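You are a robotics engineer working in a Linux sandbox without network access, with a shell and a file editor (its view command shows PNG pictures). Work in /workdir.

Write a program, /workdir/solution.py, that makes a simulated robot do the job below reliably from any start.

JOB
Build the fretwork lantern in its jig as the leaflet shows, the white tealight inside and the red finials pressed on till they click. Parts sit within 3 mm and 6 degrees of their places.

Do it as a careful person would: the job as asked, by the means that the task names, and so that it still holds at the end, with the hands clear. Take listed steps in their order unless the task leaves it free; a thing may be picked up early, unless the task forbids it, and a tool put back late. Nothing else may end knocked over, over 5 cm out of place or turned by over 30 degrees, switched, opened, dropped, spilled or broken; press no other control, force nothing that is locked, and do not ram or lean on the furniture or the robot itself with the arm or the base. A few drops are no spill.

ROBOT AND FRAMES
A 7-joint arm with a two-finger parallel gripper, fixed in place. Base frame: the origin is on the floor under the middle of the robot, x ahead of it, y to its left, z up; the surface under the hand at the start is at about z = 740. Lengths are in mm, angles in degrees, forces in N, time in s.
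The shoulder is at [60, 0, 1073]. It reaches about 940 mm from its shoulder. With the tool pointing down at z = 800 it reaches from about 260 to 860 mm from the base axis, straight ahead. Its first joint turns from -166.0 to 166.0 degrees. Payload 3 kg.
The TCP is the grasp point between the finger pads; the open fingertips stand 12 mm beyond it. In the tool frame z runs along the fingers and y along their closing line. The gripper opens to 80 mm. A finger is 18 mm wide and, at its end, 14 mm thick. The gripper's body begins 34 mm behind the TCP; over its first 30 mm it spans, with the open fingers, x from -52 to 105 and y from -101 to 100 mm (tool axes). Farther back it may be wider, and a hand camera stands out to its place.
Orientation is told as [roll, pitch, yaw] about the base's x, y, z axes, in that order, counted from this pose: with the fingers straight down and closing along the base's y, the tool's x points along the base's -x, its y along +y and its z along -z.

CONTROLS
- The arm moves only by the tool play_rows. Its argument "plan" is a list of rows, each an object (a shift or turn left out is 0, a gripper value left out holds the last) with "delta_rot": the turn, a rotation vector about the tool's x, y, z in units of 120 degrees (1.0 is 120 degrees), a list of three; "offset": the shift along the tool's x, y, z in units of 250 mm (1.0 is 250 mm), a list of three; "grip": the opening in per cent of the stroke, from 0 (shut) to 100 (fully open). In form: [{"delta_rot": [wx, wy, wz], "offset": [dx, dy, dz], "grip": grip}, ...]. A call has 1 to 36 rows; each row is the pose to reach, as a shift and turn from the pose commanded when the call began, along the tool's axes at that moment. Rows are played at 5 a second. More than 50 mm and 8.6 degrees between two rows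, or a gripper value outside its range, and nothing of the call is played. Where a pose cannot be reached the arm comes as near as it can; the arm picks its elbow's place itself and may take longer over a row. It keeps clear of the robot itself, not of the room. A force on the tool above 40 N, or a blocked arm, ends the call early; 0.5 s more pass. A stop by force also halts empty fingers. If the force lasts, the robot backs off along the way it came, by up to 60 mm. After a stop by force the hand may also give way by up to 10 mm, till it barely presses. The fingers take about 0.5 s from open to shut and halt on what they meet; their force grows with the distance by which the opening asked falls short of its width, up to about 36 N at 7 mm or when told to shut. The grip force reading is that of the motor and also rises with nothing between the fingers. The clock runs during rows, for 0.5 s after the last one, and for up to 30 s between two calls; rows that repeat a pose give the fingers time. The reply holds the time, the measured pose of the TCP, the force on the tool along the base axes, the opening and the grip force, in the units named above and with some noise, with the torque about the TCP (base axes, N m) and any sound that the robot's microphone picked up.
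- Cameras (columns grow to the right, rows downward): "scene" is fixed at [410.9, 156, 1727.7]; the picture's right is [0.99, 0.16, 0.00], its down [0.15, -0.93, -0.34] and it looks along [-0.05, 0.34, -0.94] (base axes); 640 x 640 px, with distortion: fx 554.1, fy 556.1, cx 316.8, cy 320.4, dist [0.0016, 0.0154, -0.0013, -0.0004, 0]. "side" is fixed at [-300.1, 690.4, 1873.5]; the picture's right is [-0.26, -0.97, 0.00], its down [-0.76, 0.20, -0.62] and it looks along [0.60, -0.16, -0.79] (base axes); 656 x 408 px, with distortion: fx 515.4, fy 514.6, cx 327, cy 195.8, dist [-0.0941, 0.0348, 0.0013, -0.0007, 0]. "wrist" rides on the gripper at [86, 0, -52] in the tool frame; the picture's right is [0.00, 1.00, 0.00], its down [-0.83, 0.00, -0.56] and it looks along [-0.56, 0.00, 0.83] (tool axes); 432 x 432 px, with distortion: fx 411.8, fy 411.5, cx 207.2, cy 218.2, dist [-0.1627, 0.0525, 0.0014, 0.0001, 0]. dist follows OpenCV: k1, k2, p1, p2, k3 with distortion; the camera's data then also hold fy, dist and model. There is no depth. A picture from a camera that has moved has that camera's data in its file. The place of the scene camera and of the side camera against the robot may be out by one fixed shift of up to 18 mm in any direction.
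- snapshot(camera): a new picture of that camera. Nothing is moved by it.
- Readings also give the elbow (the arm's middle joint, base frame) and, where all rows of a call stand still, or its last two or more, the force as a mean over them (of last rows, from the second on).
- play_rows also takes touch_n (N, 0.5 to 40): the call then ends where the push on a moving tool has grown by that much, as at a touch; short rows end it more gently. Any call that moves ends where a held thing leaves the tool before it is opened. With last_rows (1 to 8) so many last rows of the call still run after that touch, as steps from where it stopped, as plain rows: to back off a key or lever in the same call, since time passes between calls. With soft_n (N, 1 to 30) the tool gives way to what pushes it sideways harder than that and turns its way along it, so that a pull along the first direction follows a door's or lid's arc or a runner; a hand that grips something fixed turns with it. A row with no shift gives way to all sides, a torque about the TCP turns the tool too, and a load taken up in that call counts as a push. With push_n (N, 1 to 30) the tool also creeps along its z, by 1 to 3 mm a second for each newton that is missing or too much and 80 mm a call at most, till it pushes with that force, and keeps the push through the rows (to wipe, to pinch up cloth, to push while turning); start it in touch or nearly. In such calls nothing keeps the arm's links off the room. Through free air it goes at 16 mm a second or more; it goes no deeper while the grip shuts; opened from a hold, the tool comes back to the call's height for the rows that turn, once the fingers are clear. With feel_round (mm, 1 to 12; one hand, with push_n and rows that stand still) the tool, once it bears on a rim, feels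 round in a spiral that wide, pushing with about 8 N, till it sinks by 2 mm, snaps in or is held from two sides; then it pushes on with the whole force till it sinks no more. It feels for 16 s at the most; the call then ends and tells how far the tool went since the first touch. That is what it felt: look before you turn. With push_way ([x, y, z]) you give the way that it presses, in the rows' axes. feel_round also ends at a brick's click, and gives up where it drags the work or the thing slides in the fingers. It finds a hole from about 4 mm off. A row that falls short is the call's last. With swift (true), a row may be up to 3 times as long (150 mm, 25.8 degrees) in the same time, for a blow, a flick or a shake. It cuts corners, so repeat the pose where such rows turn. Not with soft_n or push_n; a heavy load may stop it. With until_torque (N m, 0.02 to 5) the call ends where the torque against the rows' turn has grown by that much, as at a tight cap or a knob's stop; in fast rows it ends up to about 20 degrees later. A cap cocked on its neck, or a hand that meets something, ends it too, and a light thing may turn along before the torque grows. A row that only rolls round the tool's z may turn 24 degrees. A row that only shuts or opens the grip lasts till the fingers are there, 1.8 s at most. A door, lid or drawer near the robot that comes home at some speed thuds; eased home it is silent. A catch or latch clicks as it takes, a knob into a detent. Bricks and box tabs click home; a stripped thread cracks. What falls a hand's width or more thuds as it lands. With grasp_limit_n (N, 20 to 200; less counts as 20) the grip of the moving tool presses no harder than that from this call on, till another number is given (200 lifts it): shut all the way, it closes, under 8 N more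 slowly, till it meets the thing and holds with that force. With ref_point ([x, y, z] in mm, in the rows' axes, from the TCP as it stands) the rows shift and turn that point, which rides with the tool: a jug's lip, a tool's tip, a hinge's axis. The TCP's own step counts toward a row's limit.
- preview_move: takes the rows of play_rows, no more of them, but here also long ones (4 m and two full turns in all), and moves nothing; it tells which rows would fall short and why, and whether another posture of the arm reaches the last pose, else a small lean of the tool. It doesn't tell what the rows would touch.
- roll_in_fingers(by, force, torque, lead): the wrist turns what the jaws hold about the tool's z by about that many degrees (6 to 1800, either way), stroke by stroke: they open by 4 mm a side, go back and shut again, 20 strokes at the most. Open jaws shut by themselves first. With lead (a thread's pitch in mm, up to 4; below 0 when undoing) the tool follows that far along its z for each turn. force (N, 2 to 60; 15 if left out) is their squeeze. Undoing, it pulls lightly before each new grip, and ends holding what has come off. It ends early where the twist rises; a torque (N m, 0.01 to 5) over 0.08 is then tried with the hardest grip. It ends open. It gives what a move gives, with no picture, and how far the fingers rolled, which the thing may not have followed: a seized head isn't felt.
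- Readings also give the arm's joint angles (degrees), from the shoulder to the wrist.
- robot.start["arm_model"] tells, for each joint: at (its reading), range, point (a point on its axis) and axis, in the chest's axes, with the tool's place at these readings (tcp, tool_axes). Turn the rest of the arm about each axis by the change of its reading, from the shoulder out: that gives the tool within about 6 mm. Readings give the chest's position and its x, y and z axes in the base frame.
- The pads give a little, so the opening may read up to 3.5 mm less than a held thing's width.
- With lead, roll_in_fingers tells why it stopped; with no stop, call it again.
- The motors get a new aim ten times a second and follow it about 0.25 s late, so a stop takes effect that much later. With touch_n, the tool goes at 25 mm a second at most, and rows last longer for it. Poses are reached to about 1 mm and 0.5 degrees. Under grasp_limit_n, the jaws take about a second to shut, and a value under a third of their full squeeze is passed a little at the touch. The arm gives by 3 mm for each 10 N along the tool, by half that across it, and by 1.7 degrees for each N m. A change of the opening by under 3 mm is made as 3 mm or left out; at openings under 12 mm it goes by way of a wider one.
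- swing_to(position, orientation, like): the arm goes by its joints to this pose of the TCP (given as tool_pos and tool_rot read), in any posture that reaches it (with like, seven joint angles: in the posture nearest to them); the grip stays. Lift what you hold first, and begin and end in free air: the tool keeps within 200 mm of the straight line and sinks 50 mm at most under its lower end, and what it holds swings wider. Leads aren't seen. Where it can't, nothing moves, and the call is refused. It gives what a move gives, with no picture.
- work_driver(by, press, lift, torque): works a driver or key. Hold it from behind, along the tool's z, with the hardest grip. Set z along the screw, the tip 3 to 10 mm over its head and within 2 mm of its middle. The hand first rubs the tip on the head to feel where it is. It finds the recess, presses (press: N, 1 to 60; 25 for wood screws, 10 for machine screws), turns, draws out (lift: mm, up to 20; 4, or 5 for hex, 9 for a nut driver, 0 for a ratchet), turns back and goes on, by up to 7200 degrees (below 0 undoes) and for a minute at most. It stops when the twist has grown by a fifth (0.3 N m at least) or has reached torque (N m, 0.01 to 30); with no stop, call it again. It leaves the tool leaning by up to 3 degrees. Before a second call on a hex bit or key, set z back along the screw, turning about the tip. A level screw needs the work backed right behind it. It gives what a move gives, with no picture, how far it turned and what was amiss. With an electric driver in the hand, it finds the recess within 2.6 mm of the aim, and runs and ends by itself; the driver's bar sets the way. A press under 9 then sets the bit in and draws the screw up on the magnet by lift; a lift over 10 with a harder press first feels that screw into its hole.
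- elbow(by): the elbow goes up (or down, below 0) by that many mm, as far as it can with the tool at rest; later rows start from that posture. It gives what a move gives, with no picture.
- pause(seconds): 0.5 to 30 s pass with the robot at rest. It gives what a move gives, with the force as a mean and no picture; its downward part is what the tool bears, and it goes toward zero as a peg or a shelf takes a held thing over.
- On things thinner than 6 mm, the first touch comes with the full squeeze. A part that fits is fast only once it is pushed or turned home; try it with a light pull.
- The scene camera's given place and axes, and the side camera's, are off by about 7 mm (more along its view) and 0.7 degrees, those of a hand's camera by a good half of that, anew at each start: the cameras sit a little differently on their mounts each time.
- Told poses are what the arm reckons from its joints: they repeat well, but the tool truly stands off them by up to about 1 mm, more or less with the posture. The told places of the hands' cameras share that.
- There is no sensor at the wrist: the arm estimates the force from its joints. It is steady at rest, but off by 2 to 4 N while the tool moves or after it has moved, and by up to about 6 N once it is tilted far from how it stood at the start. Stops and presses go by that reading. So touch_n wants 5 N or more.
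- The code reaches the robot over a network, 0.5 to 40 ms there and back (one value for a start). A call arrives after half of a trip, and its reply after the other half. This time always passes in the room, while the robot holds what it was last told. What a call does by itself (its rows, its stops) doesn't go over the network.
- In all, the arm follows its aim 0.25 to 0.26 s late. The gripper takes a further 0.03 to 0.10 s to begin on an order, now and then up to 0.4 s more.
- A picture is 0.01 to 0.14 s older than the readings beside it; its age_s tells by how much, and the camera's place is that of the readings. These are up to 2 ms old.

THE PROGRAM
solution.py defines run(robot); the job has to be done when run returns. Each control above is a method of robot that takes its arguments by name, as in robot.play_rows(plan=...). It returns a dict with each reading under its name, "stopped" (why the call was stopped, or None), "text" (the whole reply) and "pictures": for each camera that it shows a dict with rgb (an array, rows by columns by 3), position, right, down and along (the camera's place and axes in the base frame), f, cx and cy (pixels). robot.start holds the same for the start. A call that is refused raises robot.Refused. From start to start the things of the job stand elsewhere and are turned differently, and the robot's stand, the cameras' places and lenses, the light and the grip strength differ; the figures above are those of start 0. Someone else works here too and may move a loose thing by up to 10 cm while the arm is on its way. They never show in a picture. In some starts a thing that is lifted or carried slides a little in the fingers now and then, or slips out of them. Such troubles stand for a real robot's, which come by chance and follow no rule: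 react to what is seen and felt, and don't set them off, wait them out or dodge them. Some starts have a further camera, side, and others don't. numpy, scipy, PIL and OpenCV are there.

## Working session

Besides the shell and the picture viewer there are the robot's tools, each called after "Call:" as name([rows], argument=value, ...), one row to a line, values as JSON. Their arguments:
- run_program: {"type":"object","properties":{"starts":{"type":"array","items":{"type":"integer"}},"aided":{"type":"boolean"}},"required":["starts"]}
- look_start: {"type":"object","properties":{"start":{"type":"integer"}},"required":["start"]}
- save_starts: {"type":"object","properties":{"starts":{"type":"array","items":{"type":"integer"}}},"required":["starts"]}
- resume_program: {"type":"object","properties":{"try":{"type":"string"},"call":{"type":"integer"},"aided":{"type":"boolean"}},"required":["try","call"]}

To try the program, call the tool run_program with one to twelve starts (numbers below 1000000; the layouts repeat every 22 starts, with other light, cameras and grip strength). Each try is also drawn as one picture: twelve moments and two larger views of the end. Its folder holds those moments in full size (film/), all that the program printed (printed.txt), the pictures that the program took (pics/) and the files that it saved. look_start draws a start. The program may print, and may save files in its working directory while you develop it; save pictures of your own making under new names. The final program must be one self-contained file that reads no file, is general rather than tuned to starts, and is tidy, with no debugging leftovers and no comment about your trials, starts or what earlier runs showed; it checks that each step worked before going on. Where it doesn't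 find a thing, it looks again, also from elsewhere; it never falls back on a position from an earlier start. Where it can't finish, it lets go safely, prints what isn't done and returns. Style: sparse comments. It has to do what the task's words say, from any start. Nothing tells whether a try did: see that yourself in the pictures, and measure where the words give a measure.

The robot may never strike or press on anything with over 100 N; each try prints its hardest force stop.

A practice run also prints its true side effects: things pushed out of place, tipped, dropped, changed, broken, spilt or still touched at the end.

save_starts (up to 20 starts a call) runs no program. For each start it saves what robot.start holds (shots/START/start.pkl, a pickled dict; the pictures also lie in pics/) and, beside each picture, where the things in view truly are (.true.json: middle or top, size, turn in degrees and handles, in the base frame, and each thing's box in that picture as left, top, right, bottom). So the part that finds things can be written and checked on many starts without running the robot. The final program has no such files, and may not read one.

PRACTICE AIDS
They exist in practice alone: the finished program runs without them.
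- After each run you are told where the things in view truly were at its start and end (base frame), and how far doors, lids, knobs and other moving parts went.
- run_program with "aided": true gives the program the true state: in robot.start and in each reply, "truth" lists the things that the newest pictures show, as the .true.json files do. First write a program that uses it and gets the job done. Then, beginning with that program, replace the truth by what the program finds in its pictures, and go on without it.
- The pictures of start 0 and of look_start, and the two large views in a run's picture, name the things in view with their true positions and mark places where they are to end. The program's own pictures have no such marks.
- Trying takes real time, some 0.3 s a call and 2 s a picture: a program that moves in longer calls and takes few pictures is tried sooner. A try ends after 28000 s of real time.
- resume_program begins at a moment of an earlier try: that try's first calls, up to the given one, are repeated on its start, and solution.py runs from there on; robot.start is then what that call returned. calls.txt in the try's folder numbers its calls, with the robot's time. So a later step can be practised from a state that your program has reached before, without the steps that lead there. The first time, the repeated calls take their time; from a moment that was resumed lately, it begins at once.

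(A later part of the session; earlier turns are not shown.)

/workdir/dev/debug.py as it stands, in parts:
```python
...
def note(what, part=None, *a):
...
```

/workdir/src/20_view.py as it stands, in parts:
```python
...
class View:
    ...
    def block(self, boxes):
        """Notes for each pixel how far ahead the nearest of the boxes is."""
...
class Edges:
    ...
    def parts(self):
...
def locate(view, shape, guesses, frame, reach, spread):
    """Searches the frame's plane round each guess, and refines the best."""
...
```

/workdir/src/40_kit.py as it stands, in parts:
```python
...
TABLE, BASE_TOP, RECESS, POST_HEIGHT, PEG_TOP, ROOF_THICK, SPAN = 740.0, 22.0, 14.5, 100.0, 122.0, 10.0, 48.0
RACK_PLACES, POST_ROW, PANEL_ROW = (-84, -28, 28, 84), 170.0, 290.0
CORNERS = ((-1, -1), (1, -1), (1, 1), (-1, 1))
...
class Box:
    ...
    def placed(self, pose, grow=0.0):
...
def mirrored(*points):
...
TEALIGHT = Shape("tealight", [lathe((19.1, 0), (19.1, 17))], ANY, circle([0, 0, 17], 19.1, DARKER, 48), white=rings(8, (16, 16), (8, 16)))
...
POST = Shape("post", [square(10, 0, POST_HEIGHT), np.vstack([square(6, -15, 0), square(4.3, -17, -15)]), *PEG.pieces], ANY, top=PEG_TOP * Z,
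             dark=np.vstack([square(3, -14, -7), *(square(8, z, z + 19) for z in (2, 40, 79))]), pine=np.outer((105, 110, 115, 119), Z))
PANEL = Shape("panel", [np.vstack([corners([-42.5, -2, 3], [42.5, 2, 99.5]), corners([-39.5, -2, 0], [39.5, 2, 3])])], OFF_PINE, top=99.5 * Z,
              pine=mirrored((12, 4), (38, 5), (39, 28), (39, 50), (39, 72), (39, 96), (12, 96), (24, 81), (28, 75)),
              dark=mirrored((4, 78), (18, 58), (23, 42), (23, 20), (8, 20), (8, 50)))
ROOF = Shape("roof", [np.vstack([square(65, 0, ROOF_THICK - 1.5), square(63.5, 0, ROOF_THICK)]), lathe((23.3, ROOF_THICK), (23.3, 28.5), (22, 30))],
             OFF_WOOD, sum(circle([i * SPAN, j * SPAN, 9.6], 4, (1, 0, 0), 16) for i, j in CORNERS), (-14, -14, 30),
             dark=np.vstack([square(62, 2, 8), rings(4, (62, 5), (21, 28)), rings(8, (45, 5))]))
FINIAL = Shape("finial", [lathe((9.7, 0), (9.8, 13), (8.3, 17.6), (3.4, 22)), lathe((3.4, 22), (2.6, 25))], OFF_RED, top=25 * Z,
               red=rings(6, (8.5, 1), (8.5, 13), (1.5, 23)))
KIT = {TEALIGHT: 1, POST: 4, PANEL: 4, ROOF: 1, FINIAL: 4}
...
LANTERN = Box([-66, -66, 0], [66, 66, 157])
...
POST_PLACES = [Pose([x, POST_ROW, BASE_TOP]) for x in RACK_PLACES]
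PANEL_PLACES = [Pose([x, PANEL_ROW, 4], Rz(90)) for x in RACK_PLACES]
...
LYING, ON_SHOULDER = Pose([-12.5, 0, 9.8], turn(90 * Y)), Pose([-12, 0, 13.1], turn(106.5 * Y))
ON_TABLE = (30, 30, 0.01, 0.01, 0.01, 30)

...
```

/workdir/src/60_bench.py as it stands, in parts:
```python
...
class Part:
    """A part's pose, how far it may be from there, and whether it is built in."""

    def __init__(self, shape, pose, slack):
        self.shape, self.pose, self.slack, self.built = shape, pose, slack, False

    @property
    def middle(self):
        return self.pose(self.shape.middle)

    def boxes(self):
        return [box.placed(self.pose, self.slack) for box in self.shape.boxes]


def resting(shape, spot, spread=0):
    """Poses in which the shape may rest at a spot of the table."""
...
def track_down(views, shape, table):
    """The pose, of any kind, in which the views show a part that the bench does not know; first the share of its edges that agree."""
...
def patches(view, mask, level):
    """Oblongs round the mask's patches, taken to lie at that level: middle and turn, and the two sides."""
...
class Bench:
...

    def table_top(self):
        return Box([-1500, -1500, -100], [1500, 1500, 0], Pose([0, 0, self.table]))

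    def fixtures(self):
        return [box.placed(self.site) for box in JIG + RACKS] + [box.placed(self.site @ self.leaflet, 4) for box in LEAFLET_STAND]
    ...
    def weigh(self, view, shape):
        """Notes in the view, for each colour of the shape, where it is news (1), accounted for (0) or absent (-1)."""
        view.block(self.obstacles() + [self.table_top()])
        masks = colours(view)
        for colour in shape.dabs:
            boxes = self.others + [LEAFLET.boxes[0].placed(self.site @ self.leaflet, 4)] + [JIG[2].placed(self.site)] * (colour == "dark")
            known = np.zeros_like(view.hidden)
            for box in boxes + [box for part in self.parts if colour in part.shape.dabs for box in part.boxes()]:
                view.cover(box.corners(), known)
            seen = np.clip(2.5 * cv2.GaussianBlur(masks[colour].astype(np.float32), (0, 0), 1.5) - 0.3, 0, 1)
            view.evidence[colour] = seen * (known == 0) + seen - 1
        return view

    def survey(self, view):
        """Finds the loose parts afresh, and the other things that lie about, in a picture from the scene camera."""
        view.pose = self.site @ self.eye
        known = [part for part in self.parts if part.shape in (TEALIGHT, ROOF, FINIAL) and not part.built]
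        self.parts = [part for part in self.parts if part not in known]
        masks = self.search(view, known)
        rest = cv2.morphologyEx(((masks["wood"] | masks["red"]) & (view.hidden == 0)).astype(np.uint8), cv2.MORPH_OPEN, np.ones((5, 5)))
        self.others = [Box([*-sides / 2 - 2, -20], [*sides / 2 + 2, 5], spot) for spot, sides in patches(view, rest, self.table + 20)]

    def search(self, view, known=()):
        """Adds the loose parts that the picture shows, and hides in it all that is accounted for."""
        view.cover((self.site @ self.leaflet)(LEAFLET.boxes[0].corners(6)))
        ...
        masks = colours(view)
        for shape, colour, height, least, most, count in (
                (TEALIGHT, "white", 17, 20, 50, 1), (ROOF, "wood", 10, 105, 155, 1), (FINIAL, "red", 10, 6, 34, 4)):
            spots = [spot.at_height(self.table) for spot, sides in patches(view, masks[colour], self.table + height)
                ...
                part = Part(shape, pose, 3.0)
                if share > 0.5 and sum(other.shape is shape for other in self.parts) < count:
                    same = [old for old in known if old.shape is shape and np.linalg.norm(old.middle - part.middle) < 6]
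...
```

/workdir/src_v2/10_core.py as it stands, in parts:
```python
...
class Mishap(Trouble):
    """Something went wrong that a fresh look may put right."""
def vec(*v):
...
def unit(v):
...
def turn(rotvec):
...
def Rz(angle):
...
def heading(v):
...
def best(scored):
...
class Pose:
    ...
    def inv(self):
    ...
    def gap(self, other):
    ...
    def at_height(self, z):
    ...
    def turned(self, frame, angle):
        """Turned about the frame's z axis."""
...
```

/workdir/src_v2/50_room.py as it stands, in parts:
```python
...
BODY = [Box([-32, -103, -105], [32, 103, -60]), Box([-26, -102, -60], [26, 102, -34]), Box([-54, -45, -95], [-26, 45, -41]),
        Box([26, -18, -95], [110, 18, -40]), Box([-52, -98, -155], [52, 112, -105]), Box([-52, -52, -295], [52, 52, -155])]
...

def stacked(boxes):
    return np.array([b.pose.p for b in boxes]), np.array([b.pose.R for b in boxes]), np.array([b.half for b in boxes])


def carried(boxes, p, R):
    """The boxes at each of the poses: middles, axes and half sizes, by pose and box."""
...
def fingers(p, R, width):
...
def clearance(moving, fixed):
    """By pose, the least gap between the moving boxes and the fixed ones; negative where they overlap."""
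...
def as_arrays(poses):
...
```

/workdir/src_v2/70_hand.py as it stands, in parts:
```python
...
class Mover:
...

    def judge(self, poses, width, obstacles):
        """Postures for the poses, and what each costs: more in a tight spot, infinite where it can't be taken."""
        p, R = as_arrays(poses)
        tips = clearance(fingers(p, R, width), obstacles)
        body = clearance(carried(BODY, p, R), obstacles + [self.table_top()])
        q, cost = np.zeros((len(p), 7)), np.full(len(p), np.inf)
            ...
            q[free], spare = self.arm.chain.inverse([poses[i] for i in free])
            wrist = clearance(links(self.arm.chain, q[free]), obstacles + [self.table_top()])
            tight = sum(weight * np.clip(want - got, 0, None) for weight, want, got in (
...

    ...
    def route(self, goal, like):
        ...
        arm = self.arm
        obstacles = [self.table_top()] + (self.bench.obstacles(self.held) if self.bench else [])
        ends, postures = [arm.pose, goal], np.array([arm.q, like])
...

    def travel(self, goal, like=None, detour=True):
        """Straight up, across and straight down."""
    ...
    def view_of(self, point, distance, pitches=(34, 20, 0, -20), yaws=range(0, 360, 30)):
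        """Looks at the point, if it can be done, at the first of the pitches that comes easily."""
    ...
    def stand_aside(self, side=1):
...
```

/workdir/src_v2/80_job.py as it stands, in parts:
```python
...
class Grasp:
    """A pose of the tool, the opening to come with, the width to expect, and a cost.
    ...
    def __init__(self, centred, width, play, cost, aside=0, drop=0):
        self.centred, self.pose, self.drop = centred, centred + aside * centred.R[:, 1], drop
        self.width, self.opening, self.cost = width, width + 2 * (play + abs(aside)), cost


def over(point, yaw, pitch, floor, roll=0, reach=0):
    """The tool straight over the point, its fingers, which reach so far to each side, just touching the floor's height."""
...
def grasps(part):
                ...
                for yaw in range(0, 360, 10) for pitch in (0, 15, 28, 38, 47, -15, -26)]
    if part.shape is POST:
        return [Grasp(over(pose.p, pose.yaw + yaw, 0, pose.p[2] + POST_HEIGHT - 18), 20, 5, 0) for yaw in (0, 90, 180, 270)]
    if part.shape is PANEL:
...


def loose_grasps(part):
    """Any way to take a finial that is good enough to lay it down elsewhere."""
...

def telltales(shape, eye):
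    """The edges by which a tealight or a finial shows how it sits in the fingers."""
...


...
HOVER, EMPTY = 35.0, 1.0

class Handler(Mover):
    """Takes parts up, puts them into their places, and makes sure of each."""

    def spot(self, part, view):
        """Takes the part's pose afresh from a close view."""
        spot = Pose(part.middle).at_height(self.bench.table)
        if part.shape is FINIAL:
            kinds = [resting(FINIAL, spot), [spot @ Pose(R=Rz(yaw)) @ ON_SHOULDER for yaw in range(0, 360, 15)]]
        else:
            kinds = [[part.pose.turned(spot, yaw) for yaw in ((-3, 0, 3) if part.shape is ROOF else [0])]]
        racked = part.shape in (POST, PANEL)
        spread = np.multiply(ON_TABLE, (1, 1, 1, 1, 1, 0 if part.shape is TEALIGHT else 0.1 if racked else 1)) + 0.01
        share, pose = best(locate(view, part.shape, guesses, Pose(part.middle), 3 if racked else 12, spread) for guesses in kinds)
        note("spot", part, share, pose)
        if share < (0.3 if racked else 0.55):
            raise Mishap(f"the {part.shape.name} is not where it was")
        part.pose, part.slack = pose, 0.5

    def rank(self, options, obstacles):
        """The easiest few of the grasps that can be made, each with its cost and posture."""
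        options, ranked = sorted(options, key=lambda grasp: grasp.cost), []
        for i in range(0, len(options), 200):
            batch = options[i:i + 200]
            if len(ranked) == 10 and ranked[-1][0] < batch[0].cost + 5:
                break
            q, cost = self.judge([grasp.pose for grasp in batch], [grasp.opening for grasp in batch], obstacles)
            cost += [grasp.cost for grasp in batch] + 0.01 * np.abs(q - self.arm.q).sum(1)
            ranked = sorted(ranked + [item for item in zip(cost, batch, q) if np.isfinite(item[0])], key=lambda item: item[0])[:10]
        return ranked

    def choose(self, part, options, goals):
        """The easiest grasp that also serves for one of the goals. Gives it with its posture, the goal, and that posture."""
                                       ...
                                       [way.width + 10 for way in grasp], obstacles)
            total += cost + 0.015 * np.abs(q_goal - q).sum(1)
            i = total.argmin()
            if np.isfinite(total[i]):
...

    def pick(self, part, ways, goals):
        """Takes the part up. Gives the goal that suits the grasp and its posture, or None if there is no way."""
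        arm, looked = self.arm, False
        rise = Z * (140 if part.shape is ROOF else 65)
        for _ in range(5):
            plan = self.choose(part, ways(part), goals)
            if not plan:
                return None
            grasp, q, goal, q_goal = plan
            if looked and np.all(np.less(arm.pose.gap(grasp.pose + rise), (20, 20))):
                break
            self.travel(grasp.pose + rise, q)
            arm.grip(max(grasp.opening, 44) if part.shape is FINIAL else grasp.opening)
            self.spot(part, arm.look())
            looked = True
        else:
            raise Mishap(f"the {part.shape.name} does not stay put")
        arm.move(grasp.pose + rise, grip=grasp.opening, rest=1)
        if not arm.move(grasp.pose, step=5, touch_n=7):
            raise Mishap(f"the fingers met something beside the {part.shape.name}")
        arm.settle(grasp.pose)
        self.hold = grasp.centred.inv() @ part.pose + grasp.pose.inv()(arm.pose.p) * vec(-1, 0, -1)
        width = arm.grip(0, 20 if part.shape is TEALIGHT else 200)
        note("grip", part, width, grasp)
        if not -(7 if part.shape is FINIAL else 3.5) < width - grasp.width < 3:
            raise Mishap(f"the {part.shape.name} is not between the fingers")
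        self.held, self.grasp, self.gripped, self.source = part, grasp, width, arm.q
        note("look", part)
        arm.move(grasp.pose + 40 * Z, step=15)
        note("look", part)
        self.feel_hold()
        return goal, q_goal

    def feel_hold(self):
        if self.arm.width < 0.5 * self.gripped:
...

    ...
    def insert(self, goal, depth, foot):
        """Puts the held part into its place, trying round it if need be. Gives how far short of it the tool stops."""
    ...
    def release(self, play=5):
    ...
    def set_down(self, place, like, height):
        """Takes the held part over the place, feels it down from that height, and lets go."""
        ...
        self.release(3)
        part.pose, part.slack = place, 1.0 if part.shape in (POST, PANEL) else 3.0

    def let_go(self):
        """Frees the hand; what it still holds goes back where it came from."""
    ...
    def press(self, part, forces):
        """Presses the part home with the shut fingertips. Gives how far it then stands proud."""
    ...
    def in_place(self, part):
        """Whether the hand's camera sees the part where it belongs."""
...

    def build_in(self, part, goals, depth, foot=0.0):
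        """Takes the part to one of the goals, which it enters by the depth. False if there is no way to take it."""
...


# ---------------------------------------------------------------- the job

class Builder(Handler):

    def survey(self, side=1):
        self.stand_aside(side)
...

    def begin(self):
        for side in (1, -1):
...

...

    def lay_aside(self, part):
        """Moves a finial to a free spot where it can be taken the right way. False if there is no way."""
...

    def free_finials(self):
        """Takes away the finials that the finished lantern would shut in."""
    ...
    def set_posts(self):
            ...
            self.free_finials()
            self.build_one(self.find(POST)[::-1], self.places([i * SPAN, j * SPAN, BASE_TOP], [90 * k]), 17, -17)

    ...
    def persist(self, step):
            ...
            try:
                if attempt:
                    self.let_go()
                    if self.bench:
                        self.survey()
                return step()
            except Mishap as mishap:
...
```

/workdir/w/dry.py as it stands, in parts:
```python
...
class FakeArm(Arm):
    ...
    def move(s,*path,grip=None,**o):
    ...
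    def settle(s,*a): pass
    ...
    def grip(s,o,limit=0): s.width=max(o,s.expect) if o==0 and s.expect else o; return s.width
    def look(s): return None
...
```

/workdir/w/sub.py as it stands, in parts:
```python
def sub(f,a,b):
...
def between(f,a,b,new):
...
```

```bash
cd /workdir/w && python3 - <<'EOF'
from sub import *
sub('60_bench.py','''    def table_top(self):
        return Box([-1500, -1500, -100], [1500, 1500, 0], Pose([0, 0, self.table]))

''','')
sub('60_bench.py',"[self.table_top()]","[table_top(self.table)]")
sub('50_room.py',"def stacked(boxes):",'''def table_top(height=TABLE):
    return Box([-1500, -1500, -100], [1500, 1500, height])


def stacked(boxes):''')
between('70_hand.py',"    def table_top(self):","    def judge(","")
sub('70_hand.py',"        p, R = as_arrays(poses)\n        tips","        (p, R), table = as_arrays(poses), table_top(self.bench.table)\n        tips")
sub('70_hand.py',"carried(BODY, p, R), obstacles + [self.table_top()])","carried(BODY, p, R), obstacles + [table])")
sub('70_hand.py',"q[free]), obstacles + [self.table_top()])","q[free]), obstacles + [table])")
sub('70_hand.py',"[self.table_top()] + (self.bench","[table_top()] + (self.bench")
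sub('60_bench.py','''    """A part's pose, how far it may be from there, and whether it is built in."""

    def __init__(self, shape, pose, slack):
        self.shape, self.pose, self.slack, self.built = shape, pose, slack, False
''','''    """A part's pose, how far it may be from there, whether it lies any old way, and whether it is built in."""

    def __init__(self, shape, pose, slack, astray=False):
        self.shape, self.pose, self.slack, self.astray, self.built = shape, pose, slack, astray, False
''')
between('60_bench.py',"    def survey(self, view):","    def search(",'''    def missing(self):
        return [shape for shape, count in KIT.items() for _ in range(count - sum(part.shape is shape for part in self.parts))]

    def survey(self, view, tidy=True):
        """Finds the loose parts afresh in a picture from the scene camera; on a tidy bench, also the things that lie about."""
        view.pose = self.site @ self.eye
        known = [part for part in self.parts if part.shape in (TEALIGHT, ROOF, FINIAL) and not (part.built or part.astray)]
        self.parts = [part for part in self.parts if part not in known]
        masks = self.search(view, known)
        if tidy:
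            rest = cv2.morphologyEx(((masks["wood"] | masks["red"]) & (view.hidden == 0)).astype(np.uint8), cv2.MORPH_OPEN, np.ones((5, 5)))
            self.others = [Box([*-sides / 2 - 2, -20], [*sides / 2 + 2, 5], spot) for spot, sides in patches(view, rest, self.table + 20)]
        view.hidden[:] = 0

''')
sub('60_bench.py','''        for shape, colour, height, least, most, count in (
                (TEALIGHT, "white", 17, 20, 50, 1), (ROOF, "wood", 10, 105, 155, 1), (FINIAL, "red", 10, 6, 34, 4)):''','''        for shape, colour, height, least, most in ((TEALIGHT, "white", 17, 20, 50), (ROOF, "wood", 10, 105, 155), (FINIAL, "red", 10, 6, 34)):''')
sub('60_bench.py',"if share > 0.5 and sum(other.shape is shape for other in self.parts) < count:","if share > 0.5 and shape in self.missing():")
sub('40_kit.py',"ON_TABLE = (30",'''AT_REST = {TEALIGHT: Pose(), POST: Pose([-50, 0, 10], turn(90 * Y)), ROOF: Pose(), FINIAL: LYING}
ON_TABLE = (30''')

# ---- grasps
sub('80_job.py','''        self.width, self.opening, self.cost = width, width + 2 * (play + abs(aside)), cost
''','''        self.width, self.opening, self.cost = width, width + 2 * (play + abs(aside)), cost
        self.up = unit(Z - centred.R[2, 1] * centred.R[:, 1])
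''')
sub('80_job.py','''    if part.shape is POST:
        return [Grasp(over(pose.p,''','''    if part.shape is POST and pose.R[2, 2] < 0.9:
        return [Grasp(over(pose([0, 0, 85]), heading(pose.R[:, 2]), pitch, middle[2] - 8.5), 20, 5, 45 - pitch) for pitch in (45, 40)]
    if part.shape is POST:
        return [Grasp(over(pose.p,''')
sub('80_job.py',"def telltales(",'''def any_grasps(part, table):
    """Ways to take a part however it lies."""
    round_about = [Rz(yaw) @ X for yaw in range(0, 180, 15)]
    points, ways_across, width, most_lean = {
        TEALIGHT: ([8.5 * Z], round_about, 38, 180),
        POST: (np.outer((94, 85, 60, 35, 10), Z), (X, Y), 20, 180),
        PANEL: (mirrored((8, 90), (30, 90), (32, 70), (32, 50), (32, 30), (30, 10), (8, 10)), [Y], 4, 180),
        ROOF: ([25 * Z], round_about, 46.5, 12),
        FINIAL: ([10 * Z], round_about, 19.5, 180)}[part.shape]
    found = []
    for across in np.vstack([ways_across, np.negative(ways_across)]) @ part.pose.R.T:
        roll, down = np.degrees(np.arcsin(abs(across[2]))), unit(across[2] * across - Z)
        for pitch in np.arange(-45, 46, 11.25) if roll < 35 else ():
            R = np.c_[np.cross(across, down), across, down] @ turn(pitch * Y)
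            if -R[:, 2] @ part.pose.R[:, 2] >= np.cos(np.radians(most_lean)) - 1e-6:
                found += [Grasp(Pose(point - rise * down, R), width, play, 0.1 * (abs(pitch) + roll + i) + 0.6 * rise + 6 - play)
                          for i, point in enumerate(part.pose(points)) for rise in (0, 3.5, 7) for play in (6, 3)]
    if not found:
        return []
    p, R = as_arrays([grasp.pose for grasp in found])
    free = np.minimum(clearance(carried(BODY, p, R), part.boxes()) - 2, clearance(fingers(p, R, [g.opening for g in found]), [table_top(table)]))
    return [grasp for grasp, gap in zip(found, free) if gap > 0.8]


def telltales(''')

# ---- handler
between('80_job.py',"class Handler(Mover):","    def rank(",'''class Handler(Mover):
    """Takes parts up, puts them into their places, and makes sure of each."""

    def __init__(self, robot):
        super().__init__(robot)
        self.busy, self.grasp, self.gripped, self.source = None, None, None, None
        self.rng, self.whim = np.random.default_rng(0), 0.0

    def spot(self, part, view):
        """Takes the part's pose afresh from a close view."""
        shape, spot = part.shape, Pose(part.middle).at_height(self.bench.table)
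        kinds, reach, spread, least = [[part.pose]], 12, ON_TABLE, 0.55
        if part.astray:
            view.block(self.bench.obstacles(part))
            reach, spread, least = 2, (1, 1, 1, 0.5, 0.5, 0.5), 0.25
        elif shape is FINIAL:
            kinds = [resting(FINIAL, spot), [spot @ Pose(R=Rz(yaw)) @ ON_SHOULDER for yaw in range(0, 360, 15)]]
        elif shape is TEALIGHT:
            spread = (*ON_TABLE[:5], 0.01)
        elif shape is ROOF or part.pose.R[2, 2] < 0.9:
            kinds = [[part.pose.turned(spot, yaw) for yaw in (-3, 0, 3)]]
        else:
            reach, spread, least = 3, (*ON_TABLE[:5], 3), 0.3
        share, pose = best(locate(view, shape, guesses, Pose(part.middle), reach, spread) for guesses in kinds)
        note("spot", part, share, pose)
        if share < least:
            raise Mishap(f"the {shape.name} is not where it was")
        part.pose, part.slack = pose, 0.5

''')
sub('80_job.py',"            total += cost + 0.015 * np.abs(q_goal - q).sum(1)\n","            total += cost + 0.015 * np.abs(q_goal - q).sum(1) + self.whim * np.random.default_rng(self.tries).random(len(total))\n") if 0 else None
between('80_job.py',"    def pick(self","    def feel_hold",'''    def pick(self, part, ways, goals):
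        """Takes the part up. Gives the goal that suits the grasp and its posture, or None if there is no way."""
        arm, looked = self.arm, False
        for _ in range(5):
            plan = self.choose(part, ways(part), goals)
            if not plan:
                return None
            grasp, q, goal, q_goal = plan
            above, self.busy = grasp.pose + grasp.up * (140 if part.shape is ROOF else 65), part
            if looked and np.all(np.less(arm.pose.gap(above), (20, 20))):
                break
            self.travel(above, q)
            arm.grip(max(grasp.opening, 44) if part.shape is FINIAL else grasp.opening)
            self.spot(part, arm.look())
            looked = True
        else:
            raise Mishap(f"the {part.shape.name} does not stay put")
        arm.move(above, grip=grasp.opening, rest=1)
        if not arm.move(grasp.pose, step=5, touch_n=7):
            raise Mishap(f"the fingers met something beside the {part.shape.name}")
        arm.settle(grasp.pose)
        self.hold = grasp.centred.inv() @ part.pose + grasp.pose.inv()(arm.pose.p) * vec(-1, 0, -1)
        width = arm.grip(0, 20 if part.shape is TEALIGHT else 200)
        note("grip", part, width, grasp)
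        if not -(7 if part.shape is FINIAL else 3.5) < width - grasp.width < 3:
            raise Mishap(f"the {part.shape.name} is not between the fingers")
        self.held, self.grasp, self.gripped, self.source = part, grasp, width, arm.q
        note("look", part)
        arm.move(grasp.pose + 40 * Z, step=15)
        note("look", part)
        self.feel_hold()
        return goal, q_goal

''')
sub('80_job.py',"        part.pose, part.slack = place, 1.0 if part.shape in (POST, PANEL) else 3.0\n","        part.pose, part.slack = place, 1.0 if part.shape in (POST, PANEL) else 3.0\n")
between('80_job.py',"    def build_in(self","# ---------------------------------------------------------------- the job",'''    def put_in(self, part, ways, goals, depth):
        """Takes the part to one of the goals, which it enters by the depth. Gives how far short it stopped; None if there is no way."""
        plan = self.pick(part, ways, goals)
        if not plan:
            return None
        goal, q = plan
        self.travel(goal @ self.hold.inv() + (depth + HOVER) * Z, q)
        note("look", part)
        short = self.insert(goal, depth, -depth if part.shape is POST else 0)
        note("look", part)
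        self.release()
        part.pose, part.astray = goal, False
        return short

    def build_in(self, part, goals, depth):
        """Puts the part in, presses it home and checks it. False if there is no way to take it."""
        short = self.put_in(part, grasps, goals, depth)
        if short is None:
            return False
        if part.shape is FINIAL or short > 2.5:
            short = self.press(part, (19, 26, 33) if part.shape is FINIAL else (8, 14))
        part.built = abs(short) <= 2.5 and self.in_place(part)
        if not part.built:
            part.astray = True
            raise Mishap(f"the {part.shape.name} does not sit in its place")
        return True


''')
sub('80_job.py',"[90 * k]), 17, -17)","[90 * k]), TENON)")
sub('40_kit.py',"RACK_PLACES, POST_ROW","TENON, SLOT_DEPTH = 17.0, 20.0\nRACK_PLACES, POST_ROW")
between('80_job.py',"    def survey(self, side=1):","    def begin(",'''    def survey(self, side=1, tidy=True):
        self.stand_aside(side)
        view = self.arm.overview()
        self.bench.survey(view, tidy)
        return view

''')
between('80_job.py',"    def lay_aside(self","    def free_finials",'''    def ways_to_take(self, part):
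        return any_grasps(part, self.bench.table) if part.astray else loose_grasps(part) if part.shape is FINIAL else grasps(part)

    def lay_aside(self, part):
        """Moves a part to a free spot where it can be taken the right way. False if there is no way."""
        bench, shape = self.bench, part.shape
        obstacles = bench.obstacles(part) + [LANTERN.placed(bench.base)]
        poses = [bench.site @ Pose([x, y, 0], Rz(yaw)) @ AT_REST[shape]
                 for x in (-140, -175, -210, -245) for y in range(-240, 241, 40) for yaw in range(0, 360, 45)]
        laid = [Part(shape, pose, 0) for pose, gap in zip(poses, clearance(carried(shape.boxes, *as_arrays(poses)), obstacles)) if gap > 28]
        if not laid:
            return False
        cost = self.judge([grasps(option)[0].pose for option in laid], 45, obstacles)[1]
        cost += 0.02 * np.array([np.linalg.norm(option.middle - part.middle) for option in laid])
        plan = self.pick(part, self.ways_to_take, [laid[i].pose for i in np.argsort(cost)[:16] if np.isfinite(cost[i])])
        if plan:
            self.set_down(*plan, 25)
            part.astray = False
        return bool(plan)

    def put_in_rack(self, part):
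        """Stands a post or a panel in a free place of its rack. False if there is no way."""
        bench = self.bench
        places, yaws, depth = (POST_PLACES, (0, 90, 180, 270), TENON) if part.shape is POST else (PANEL_PLACES, (0, 180), SLOT_DEPTH)
        poses = [bench.site @ place @ Pose(R=Rz(yaw)) for place in places for yaw in yaws]
        room = clearance(carried(part.shape.boxes, *as_arrays(poses)), [box for other in bench.parts if other is not part for box in other.boxes()])
        return self.put_in(part, self.ways_to_take, [pose for pose, gap in zip(poses, room) if gap > 5], depth) is not None

    def put_right(self, part):
        """Brings a part that has gone astray into a pose from which it can be built in."""
        if part.shape is POST:
            done = self.put_in_rack(part) or self.lay_aside(part) and self.put_in_rack(part)
        else:
            done = self.put_in_rack(part) if part.shape is PANEL else self.lay_aside(part)
        if not done:
            raise Mishap(f"the {part.shape.name} lies where it cannot be taken")

    def look_for(self, shape, near, overview):
        """Looks from all sides for a part that the bench does not know. Gives its pose, or None."""
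        bench, arm = self.bench, self.arm
        views, pose = [bench.weigh(overview, shape)], None
        near = vec(*near[:2], bench.table + 40)
        for distance, yaws in ((390, (0, 120, 240)), (290, (45, 135, 225, 315))):
            for yaw in yaws:
                view = self.view_of(near, distance, (5, 20, -10), (yaw, yaw - 25, yaw + 25))
                views += [bench.weigh(view, shape)] if view else []
            share, pose = track_down(views, shape, bench.table)
            note("looked for", None, shape.name, share, pose and bench.site.inv()(pose(shape.middle)), pose and (bench.site.R.T @ pose.R)[:, 2])
            if not pose:
                return None
            near = pose(shape.middle)
        # Of the poses that look alike, the one that is nearest to lying at rest.
        alike = [pose @ Pose(R=Rz(yaw)) for yaw in range(0, 360, {POST: 90, ROOF: 90, PANEL: 180}.get(shape, 5))]
        return min(alike, key=lambda pose: pose.R[2, 0]) if share > 0.4 else None

    def recover(self):
        """Frees the hand, finds what has got away, and puts it right."""
        self.let_go()
        bench, near, part = self.bench, self.arm.pose.p, self.busy
        if not bench:
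            return
        self.arm.move(self.arm.pose.at_height(max(near[2], bench.table + 200)))
        overview = self.survey(tidy=False)
        if part in bench.parts and not part.built:
            bench.parts.remove(part)
        for shape in bench.missing():
            pose = self.look_for(shape, near, overview)
            if pose:
                found = Part(shape, pose, 1.0, astray=True)
                bench.parts.append(part if part and part.same_as(found) else found)
        for stray in [part for part in bench.parts if part.astray]:
            self.put_right(stray)

''')
sub('60_bench.py',"    def boxes(self):\n",'''    def same_as(self, other):
        return (self.shape is other.shape and np.linalg.norm(self.middle - other.middle) < 3
                and self.pose.R[:, 2] @ other.pose.R[:, 2] > np.cos(np.radians(4)))

    def boxes(self):
''')
between('80_job.py',"                if attempt:\n","                return step()","                if attempt:\n                    self.recover()\n")
sub('80_job.py',"        self.rng, self.whim = np.random.default_rng(0), 0.0\n","")
EOF
cd .. && ./mk && python3 w/dry.py "[21]"; grep -n "post\|MISHAP\|>>" runs/015_start9/notes.txt | sed -n 8,22p | cut -c1-150
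```

```text
1549 solution.py
21 14 3 14 [13:(-57,-236) c2] 9
23: 131.2 #27 grooves post [0.88 0.94 0.13 0.09] z 930.4 F [0.4 1.6 0.6] 
24: 133.4 #28 grooves post [0.68 0.81 0.2  0.1 ] z 930.4 F [0.  1.5 1.9] 
26: 140.6 #29 spot post 0.87 moved [0.13 0.04 0.  ] 0.2 site [ 84.23 170.43  22.  ] ('true', array([-0.29,  1.  ,  3.75]))
27: 148.7 #29 grip post 19.7 F 39.3 [ 0.4 -0.3  1.2] err [-0.22  0.69  0.38 -0.11 -0.03 -0.1 ] rot [  0.   0. 180.] q [   9.   41.   -0.   91.    0.  
28: 148.7 #30 look post w 19.7 [-0.1 -1.8 39.9] 0
29: 149.9 #31 look post w 19.7 [ 0.1 -1.8 40.7] 0
30: 153.5    >> the held thing left the tool; the commanded pose is now the measured one {} None z 904.6 F [ 0.2 -1.   1.3] w 0.0
31: 153.5 #31 MISHAP  the hand met something on its way z 904.6 F [ 0.2 -1.   1.3] STOP
32: 153.5 #32 look post w 0.0 [-56.9  -9.3 143.7] 103
33: 153.5 #32 let go post z 904.6 F [ 0.2 -1.   1.3] STOP
34: 164.2 #34 grooves post [0.75 0.93 0.18 0.13] z 930.1 F [0.1 1.  0.5] 
35: 166.3 #35 grooves post [0.84 0.92 0.1  0.12] z 929.0 F [-0.5  1.7  0. ] 
36: 168.5 #36 grooves post [0.83 0.98 0.12 0.13] z 930.5 F [0.3 0.8 0.6] 
37: 170.7 #37 grooves post [0.08 0.06 0.04 0.02] z 930.3 F [-0.4  1.2  1. ] 
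39: 177.9 #38 spot post 0.22 moved [-4.78  1.74 -0.  ] 4.8 site [ 78.89 173.93  22.  ] ('true', array([-50.95,  -2.51,   3.75]))
```

```bash
cd /workdir && wc -l src/*.py dev/*.py && cat mk && cat src/10_core.py src/20_view.py
```

```text
  141 src/10_core.py
  247 src/20_view.py
   94 src/30_arm.py
  119 src/40_kit.py
   53 src/50_room.py
  166 src/60_bench.py
  143 src/70_hand.py
  518 src/80_job.py
   68 dev/debug.py
   15 dev/drop.py
   29 dev/e1.py
   31 dev/e2.py
   22 dev/e3.py
   38 dev/e4.py
   13 dev/e5.py
   10 dev/e6.py
   30 dev/e7.py
   17 dev/e8.py
   38 dev/lib0.py
 1792 total
#!/bin/bash
cd /workdir
if [ "$1" = final ]; then cat src/*.py | grep -v '^ *note(' > solution.py; else cat src/*.py dev/debug.py "$@" > solution.py; fi
python3 -m pyflakes solution.py 2>/dev/null | head; python3 -c "import ast;ast.parse(open('solution.py').read())"; wc -l solution.py
"""Builds the fretwork lantern: tealight, posts, panels, roof, finials."""
import contextlib

import cv2
import numpy as np
from scipy import ndimage
from scipy.optimize import least_squares
from scipy.spatial.transform import Rotation

X, Y, Z = np.eye(3)
TOOL_DOWN = np.diag([-1.0, 1.0, -1.0])


class Trouble(Exception):
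    """A step that could not be done."""


class Mishap(Trouble):
    """Something went wrong that a fresh look may put right."""


def vec(*v):
    return np.array(v, float)


def unit(v):
    return v / np.linalg.norm(v, axis=-1, keepdims=True)


def turn(rotvec):
    return Rotation.from_rotvec(np.asarray(rotvec, float), degrees=True).as_matrix()


def turn_of(R):
    return Rotation.from_matrix(R).as_rotvec(degrees=True)


def Rz(angle):
    return turn(Z * angle)


def tool(yaw, pitch=0.0, roll=0.0):
    return Rotation.from_euler("xyz", [roll, pitch, yaw], degrees=True).as_matrix() @ TOOL_DOWN


def heading(v):
    return float(np.degrees(np.arctan2(v[1], v[0])))


def wrap(angle, period=360.0):
    return (angle + period / 2) % period - period / 2


def best(scored):
    return max(scored, key=lambda item: item[0])


class Pose:
    def __init__(self, p=(0, 0, 0), R=np.eye(3)):
        self.p, self.R = np.array(p, float), np.array(R, float)

    def __matmul__(self, other):
        return Pose(self(other.p), self.R @ other.R)

    def __call__(self, points):
        return np.asarray(points, float) @ self.R.T + self.p

    def __add__(self, shift):
        return Pose(self.p + shift, self.R)

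    def inv(self):
        return Pose(-self.R.T @ self.p, self.R.T)

    def nudged(self, d):
        """Shifted by d[:3] and turned by d[3:], both in its own axes."""
        return self @ Pose(d[:3], turn(d[3:6]))

    def toward(self, other, share):
        return Pose(self.p + (other.p - self.p) * share, self.R @ turn(turn_of(self.R.T @ other.R) * share))

    def gap(self, other):
        return np.linalg.norm(other.p - self.p), np.linalg.norm(turn_of(self.R.T @ other.R))

    def at_height(self, z):
        return Pose([self.p[0], self.p[1], z], self.R)

    def turned(self, frame, angle):
        """Turned about the frame's z axis."""
        return frame @ Pose(R=Rz(angle)) @ frame.inv() @ self

    @property
    def yaw(self):
        return heading(self.R[:, 0])


class Chain:
    """Kinematics of the arm, for many postures at once."""

    def __init__(self, start):
        model = start["arm_model"]
        chest = Pose(start["chest position"], np.array(start["chest axes"]).T)
        self.zero = np.array(model["at"])
        self.low, self.high = np.array(model["range"]).T
        self.points = chest(model["point"])
        self.axes = unit(np.array(model["axis"]) @ chest.R.T)
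        self.tcp = chest @ Pose(model["tcp"], np.array(model["tool_axes"]).T)
        self.cross = np.array([np.cross(a, np.eye(3)).T for a in self.axes])

    def forward(self, q):
        angle = np.radians(np.atleast_2d(q) - self.zero)
        R, t = np.tile(np.eye(3), (len(angle), 1, 1)), np.zeros((len(angle), 3))
        axes, points = [], []
        for a, axis, point, K in zip(angle.T, self.axes, self.points, self.cross):
            axes.append(R @ axis)
            points.append(R @ point + t)
            R = R @ (np.eye(3) + np.sin(a)[:, None, None] * K + (1 - np.cos(a))[:, None, None] * (K @ K))
            t = points[-1] - R @ point
        return R @ self.tcp.p + t, R @ self.tcp.R, np.stack(axes, 1), np.stack(points, 1)

    def inverse(self, poses, seed=None):
        """Easy postures for the poses, and by how many degrees each stays off the joint limits."""
        p, R = np.array([a.p for a in poses]), np.array([a.R for a in poses])
        if seed is None:
            q = np.tile(vec(0, 15, 0, 115, 0, 50, 0), (len(p), 1))
            wrist = p - 207 * R[:, :, 2]
            q[:, 0] = np.degrees(np.arctan2(wrist[:, 1], wrist[:, 0] - self.points[0, 0]))
            middle = (self.low[6] + self.high[6]) / 2
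            q[:, 6] = middle + wrap(q[:, 0] - np.degrees(np.arctan2(-R[:, 0, 1], R[:, 1, 1])) - middle)
        else:
            q = np.broadcast_to(seed, (len(p), 7)).copy()
        for step in range(40):
            p_now, R_now, axes, points = self.forward(q)
            miss = np.c_[(p - p_now) / 300, Rotation.from_matrix(R @ R_now.transpose(0, 2, 1)).as_rotvec()]
            J = np.concatenate([np.cross(axes, p_now[:, None] - points) / 300, axes], 2).transpose(0, 2, 1)
            wish = np.clip(self.low + 25 - q, 0, None) - np.clip(q - self.high + 25, 0, None)
            wish = np.radians(wish - np.clip(q * vec(0, 0, 0.3, 0, 0.06, 0, 0), -4, 4)) * (step < 32)
            gain = np.linalg.solve(J @ J.transpose(0, 2, 1) + 1e-3 * np.eye(6), miss[..., None] - J @ wish[..., None])
            dq = np.degrees(wish + (J.transpose(0, 2, 1) @ gain)[..., 0])
            q = np.clip(q + dq / np.maximum(1, np.abs(dq).max(1, keepdims=True) / 20), self.low, self.high)
        spare = np.minimum(q - self.low - vec(0, 0, 0, 24, 0, 0, 0), self.high - q).min(1)
        return q, np.where(np.abs(miss).max(1) < 2e-3, spare, -1.0)


# ---------------------------------------------------------------- pictures

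class View:
    """A picture with its lens and the camera's pose."""

    def __init__(self, picture, pose=None):
        self.rgb = np.asarray(picture["rgb"])
        self.smooth = cv2.GaussianBlur(self.rgb.astype(np.float32), (0, 0), 0.6)
        axes = np.array([picture["right"], picture["down"], picture["along"]]).T
        self.pose = pose or Pose(picture["position"], Rotation.from_matrix(axes).as_matrix())
        self.focal = vec(picture["f"], picture.get("fy", picture["f"]))
        self.centre = vec(picture["cx"], picture["cy"])
        self.dist = np.array(picture.get("dist", np.zeros(5)), float)
        self.hidden = np.zeros(self.rgb.shape[:2], np.uint8)
        self.hand, self.evidence = None, {}
        self.depth = np.full(self.hidden.shape, np.inf)

    def project(self, points, pose=None):
        pose = pose or self.pose
        c = (np.asarray(points, float) - pose.p) @ pose.R
        depth = np.maximum(c[..., 2], 1e-3)
        x, y = np.clip(c[..., 0] / depth, -1.2, 1.2), np.clip(c[..., 1] / depth, -1.2, 1.2)
        k1, k2, p1, p2, k3 = self.dist
        r = x * x + y * y
        g = 1 + r * (k1 + r * (k2 + r * k3))
        bent = [x * g + 2 * p1 * x * y + p2 * (r + 2 * x * x), y * g + p1 * (r + 2 * y * y) + 2 * p2 * x * y]
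        return np.stack(bent, -1) * self.focal + self.centre

    def rays(self, pixels):
        flat = (np.asarray(pixels, float).reshape(-1, 1, 2) - self.centre) / self.focal
        flat = cv2.undistortPoints(flat, np.eye(3), self.dist)[:, 0]
        return np.c_[flat, np.ones(len(flat))] @ self.pose.R.T

    def on_level(self, pixels, z):
        rays = self.rays(pixels)
        return self.pose.p + rays * ((z - self.pose.p[2]) / rays[:, 2])[:, None]

    def sample(self, pixels, image=None):
        uv = np.asarray(pixels, np.float32)
        image = self.smooth if image is None else image
        flat = uv.reshape(-1, uv.shape[-2], 2)
        out = cv2.remap(image, flat[..., 0], flat[..., 1], cv2.INTER_LINEAR, borderMode=cv2.BORDER_REPLICATE)
        return out.reshape(uv.shape[:-1] + image.shape[2:])

    def nearest(self, pixels, image):
        at = np.clip(np.rint(pixels), 0, np.array(image.shape[1::-1]) - 1).astype(int)
        return image[at[..., 1], at[..., 0]]

    def sees(self, pixels, border=3):
        inside = ((pixels >= border) & (pixels < np.array(self.rgb.shape[1::-1]) - border)).all(-1)
        return inside & (self.nearest(pixels, self.hidden) == 0)

    def block(self, boxes):
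        """Notes for each pixel how far ahead the nearest of the boxes is."""
        rays = self.rays(np.indices(self.depth.shape)[::-1].reshape(2, -1).T)
        for box in boxes:
            ends = (np.outer((-1, 1), box.half) - box.pose.inv()(self.pose.p))[..., None] / (rays @ box.pose.R).T
            enter, leave = ends.min(0).max(0), ends.max(0).min(0)
            self.depth = np.minimum(self.depth, np.where((enter > 0) & (enter < leave), enter, np.inf).reshape(self.depth.shape))

    def unblocked(self, points, pixels):
        return (points - self.pose.p) @ self.pose.R[:, 2] < self.nearest(pixels, self.depth) + 5

    def cover(self, points, mask=None, grow=2):
        """Marks the convex hull of the points in the mask, by default as hidden."""
        mask = self.hidden if mask is None else mask
        hull = cv2.convexHull(np.rint(self.project(points)).astype(np.int32))
        cv2.fillConvexPoly(mask, hull, 1)
        if grow:
            cv2.polylines(mask, [hull], True, 1, 2 * grow + 1)
        return mask


class Edges:
    """Points on a thing's outline: place, direction, way out, and the change of colour on the way out."""

    def __init__(self, at, along, out, change):
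        self.at = np.array(at, float).reshape(-1, 3)
        self.along, self.out, self.change = (
            np.broadcast_to(np.asarray(a, float), self.at.shape) for a in (along, out, change))

    def __len__(self):
        return len(self.at)

    def __add__(self, other):
        return Edges(*(np.vstack(pair) for pair in zip(self.parts(), other.parts())))

    def __radd__(self, zero):
        return self

    def __getitem__(self, pick):
        return Edges(*(a[pick] for a in self.parts()))

    def parts(self):
        return self.at, self.along, self.out, self.change

    def placed(self, pose):
        return Edges(pose(self.at), self.along @ pose.R.T, self.out @ pose.R.T, self.change)

    def facing(self, eye):
        """The sine by which each edge's outer side looks at the eye."""
        return (unit(eye - self.at) * self.out).sum(1)


def line(a, b, out, change, step=2.5):
    a, b = np.asarray(a, float), np.asarray(b, float)
    return Edges(np.linspace(a, b, max(2, int(np.linalg.norm(b - a) / step) + 1)), unit(b - a), out, change)


def circle(centre, radius, change, count=24):
    a = np.linspace(0, 2 * np.pi, count, endpoint=False)
    out = np.c_[np.cos(a), np.sin(a), 0 * a]
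    return Edges(np.asarray(centre, float) + radius * out, np.cross(Z, out), out, change)


def oblong(centre, half_x, half_y, change, step=2.5, trim=1.5):
    centre = np.asarray(centre, float)
    return sum(line(centre + s * a * u - (b - trim) * v, centre + s * a * u + (b - trim) * v, s * u, change, step)
               for a, u, b, v in ((half_x, X, half_y, Y), (half_y, Y, half_x, X)) for s in (1, -1))


def corners(low, high):
    return np.array([[x, y, z] for x in (low[0], high[0]) for y in (low[1], high[1]) for z in (low[2], high[2])], float)


def normals(view, edges):
    uv = view.project(edges.at)
    t = view.project(edges.at + 0.2 * edges.along) - uv
    n = np.c_[-t[:, 1], t[:, 0]] / (np.linalg.norm(t, axis=1, keepdims=True) + 1e-9)
    side = ((view.project(edges.at + 0.2 * edges.out) - uv) * n).sum(1)
    return uv, n * np.where(side < 0, -1, 1)[:, None]


def contrast(step, change):
    """How strongly a colour step is of the expected kind; no expectation takes any step."""
    size = np.linalg.norm(change, axis=-1)
    return np.where(size > 0, (step * change).sum(-1) / (size + 1e-9), 0.6 * np.linalg.norm(step, axis=-1))


def trace(view, edges, reach):
    """Looks across each edge for the step in colour. Gives pixels, normals, found and in view."""
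    uv, n = normals(view, edges)
    s = np.arange(-reach - 1.5, reach + 1.6, 0.25)
    profile = view.sample(uv[:, None] + n[:, None] * s[:, None])
    step, s = contrast(profile[:, 4:] - profile[:, :-4], edges.change[:, None]), s[2:-2]
    best = (step * (1 - 0.4 * (s / (reach + 1)) ** 2)).argmax(1)
    peak = step[np.arange(len(best)), best]
    weight = np.clip(step - 0.6 * peak[:, None], 0, None) * (np.abs(s - s[best][:, None]) < 1.6)
    offset = (weight * s).sum(1) / (weight.sum(1) + 1e-9)
    found = uv + n * offset[:, None]
    seen = view.sees(uv) & view.unblocked(edges.at, uv)
    return found, n, seen & view.sees(found) & (peak > 2.5) & (np.abs(offset) < reach), seen


def response(view, edges, shifts, gap=2.0):
    """For each shift of the edges, how well the picture bears them out (to 1)."""
    uv, n = view.project(edges.at + shifts[:, None]), gap * normals(view, edges)[1]
    step = contrast(view.sample(uv + n) - view.sample(uv - n), edges.change)
    return (np.clip(step / 20, -0.5, 1) * view.sees(uv)).mean(1)


def grid(frame, reach, step):
    """Shifts in the frame's plane."""
    span = step * np.arange(-np.ceil(reach / step), np.ceil(reach / step) + 1)
    return (span[:, None, None] * frame.R[:, 0] + span[:, None] * frame.R[:, 1]).reshape(-1, 3)


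def fit(sights, place, spread, reaches=(5, 3, 2, 1.5), start=None):
    """Fits the pose place(x) to (view, edges) pairs; spread is how far each of x is expected to go.

    Gives x and the share of the edges in view that agree with it.
    """
    spread = np.asarray(spread, float)
    x = np.zeros(len(spread)) if start is None else np.array(start, float)
    for reach in reaches:
        traced = [(view, edges.at, *trace(view, edges.placed(place(x)), reach)) for view, edges in sights]

        def misses(x):
            pose = place(x)
            return np.concatenate([((view.project(pose(at[ok])) - found[ok]) * n[ok]).sum(1)
                                   for view, at, found, n, ok, _ in traced])

        soft = max(0.4, reach / 5)
        x = least_squares(lambda x: np.r_[soften(misses(x), soft), x / spread], x, method="lm", max_nfev=200).x
    in_view = sum(seen.sum() for *_, seen in traced)
    return x, (np.abs(misses(x)) < 1.0).sum() / max(in_view, 8)


def soften(miss, scale):
    """Residuals whose squares add up to a Cauchy loss."""
    return np.sign(miss) * scale * np.sqrt(np.log1p((miss / scale) ** 2))


def lathe(*profile):
    """Points round the z axis for (radius, height) pairs."""
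    return np.vstack([circle([0, 0, z], r, 0, 48).at for r, z in profile])


def silhouette(pieces, eye, change, step=2.0):
    """The outline of convex pieces, each given by its points, as seen from the eye."""
    ahead = unit(np.vstack(pieces).mean(0) - eye)
    across = np.linalg.svd(ahead[None])[2][1:]

    def flat(points):
        return (500 * ((points - eye) @ across.T) / ((points - eye) @ ahead)[:, None]).astype(np.float32)

    rims = [piece[cv2.convexHull(flat(piece), returnPoints=False)[:, 0]] for piece in pieces]
    outline = []
    for rim in rims:
        sides = np.roll(rim, -1, 0) - rim
        ends = np.cumsum(np.linalg.norm(np.cross(sides, ahead), axis=1))
        marks = np.arange(step / 2, ends[-1], step)
        i = np.searchsorted(ends, marks)
        at = rim[i] + sides[i] * (1 - (ends[i] - marks) / np.diff(ends, prepend=0)[i])[:, None]
        out = unit(np.cross(sides[i], at - eye))
        out *= np.sign(((at - rim.mean(0)) * out).sum(1))[:, None]
        free = np.ones(len(at), bool)
        for other in (flat(other) for other in rims if other is not rim):
            free &= [cv2.pointPolygonTest(other, uv.tolist(), True) < -0.5 for uv in flat(at)]
        outline.append(Edges(at, np.cross(out, unit(at - eye)), out, change)[free])
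    return sum(outline)


def refine(views, shape, pose, frame, spread, reaches=(5, 3, 2, 1.5)):
    """Fits a shape's pose; spread is its expected shift and turn in the frame. Gives the share that agrees, and the pose."""
    def place(x):
        return frame.nudged(x) @ frame.inv() @ pose

    x = np.zeros(6)
    for stage in (reaches[:2], reaches[2:]):
        x, share = fit([(view, shape.edges(view, place(x))) for view in views], place, spread, stage, x)
    return share, place(x)


def locate(view, shape, guesses, frame, reach, spread):
    """Searches the frame's plane round each guess, and refines the best."""
    pixel = np.linalg.norm(frame.p - view.pose.p) / view.focal[0]
    gap = np.clip(reach / pixel / 10, 1.5, 4)
    shifts, found = grid(frame, reach, gap * pixel), []
    for guess in guesses:
        score = response(view, shape.edges(view, guess).placed(guess), shifts, gap)
        score -= 0.05 * np.linalg.norm(shifts, axis=1) / reach
        found.append((score.max(), guess, shifts[score.argmax()]))
    found.sort(key=lambda item: -item[0])
    return best(refine([view], shape, guess + shift, frame + shift, spread) for _, guess, shift in found[:3])
```

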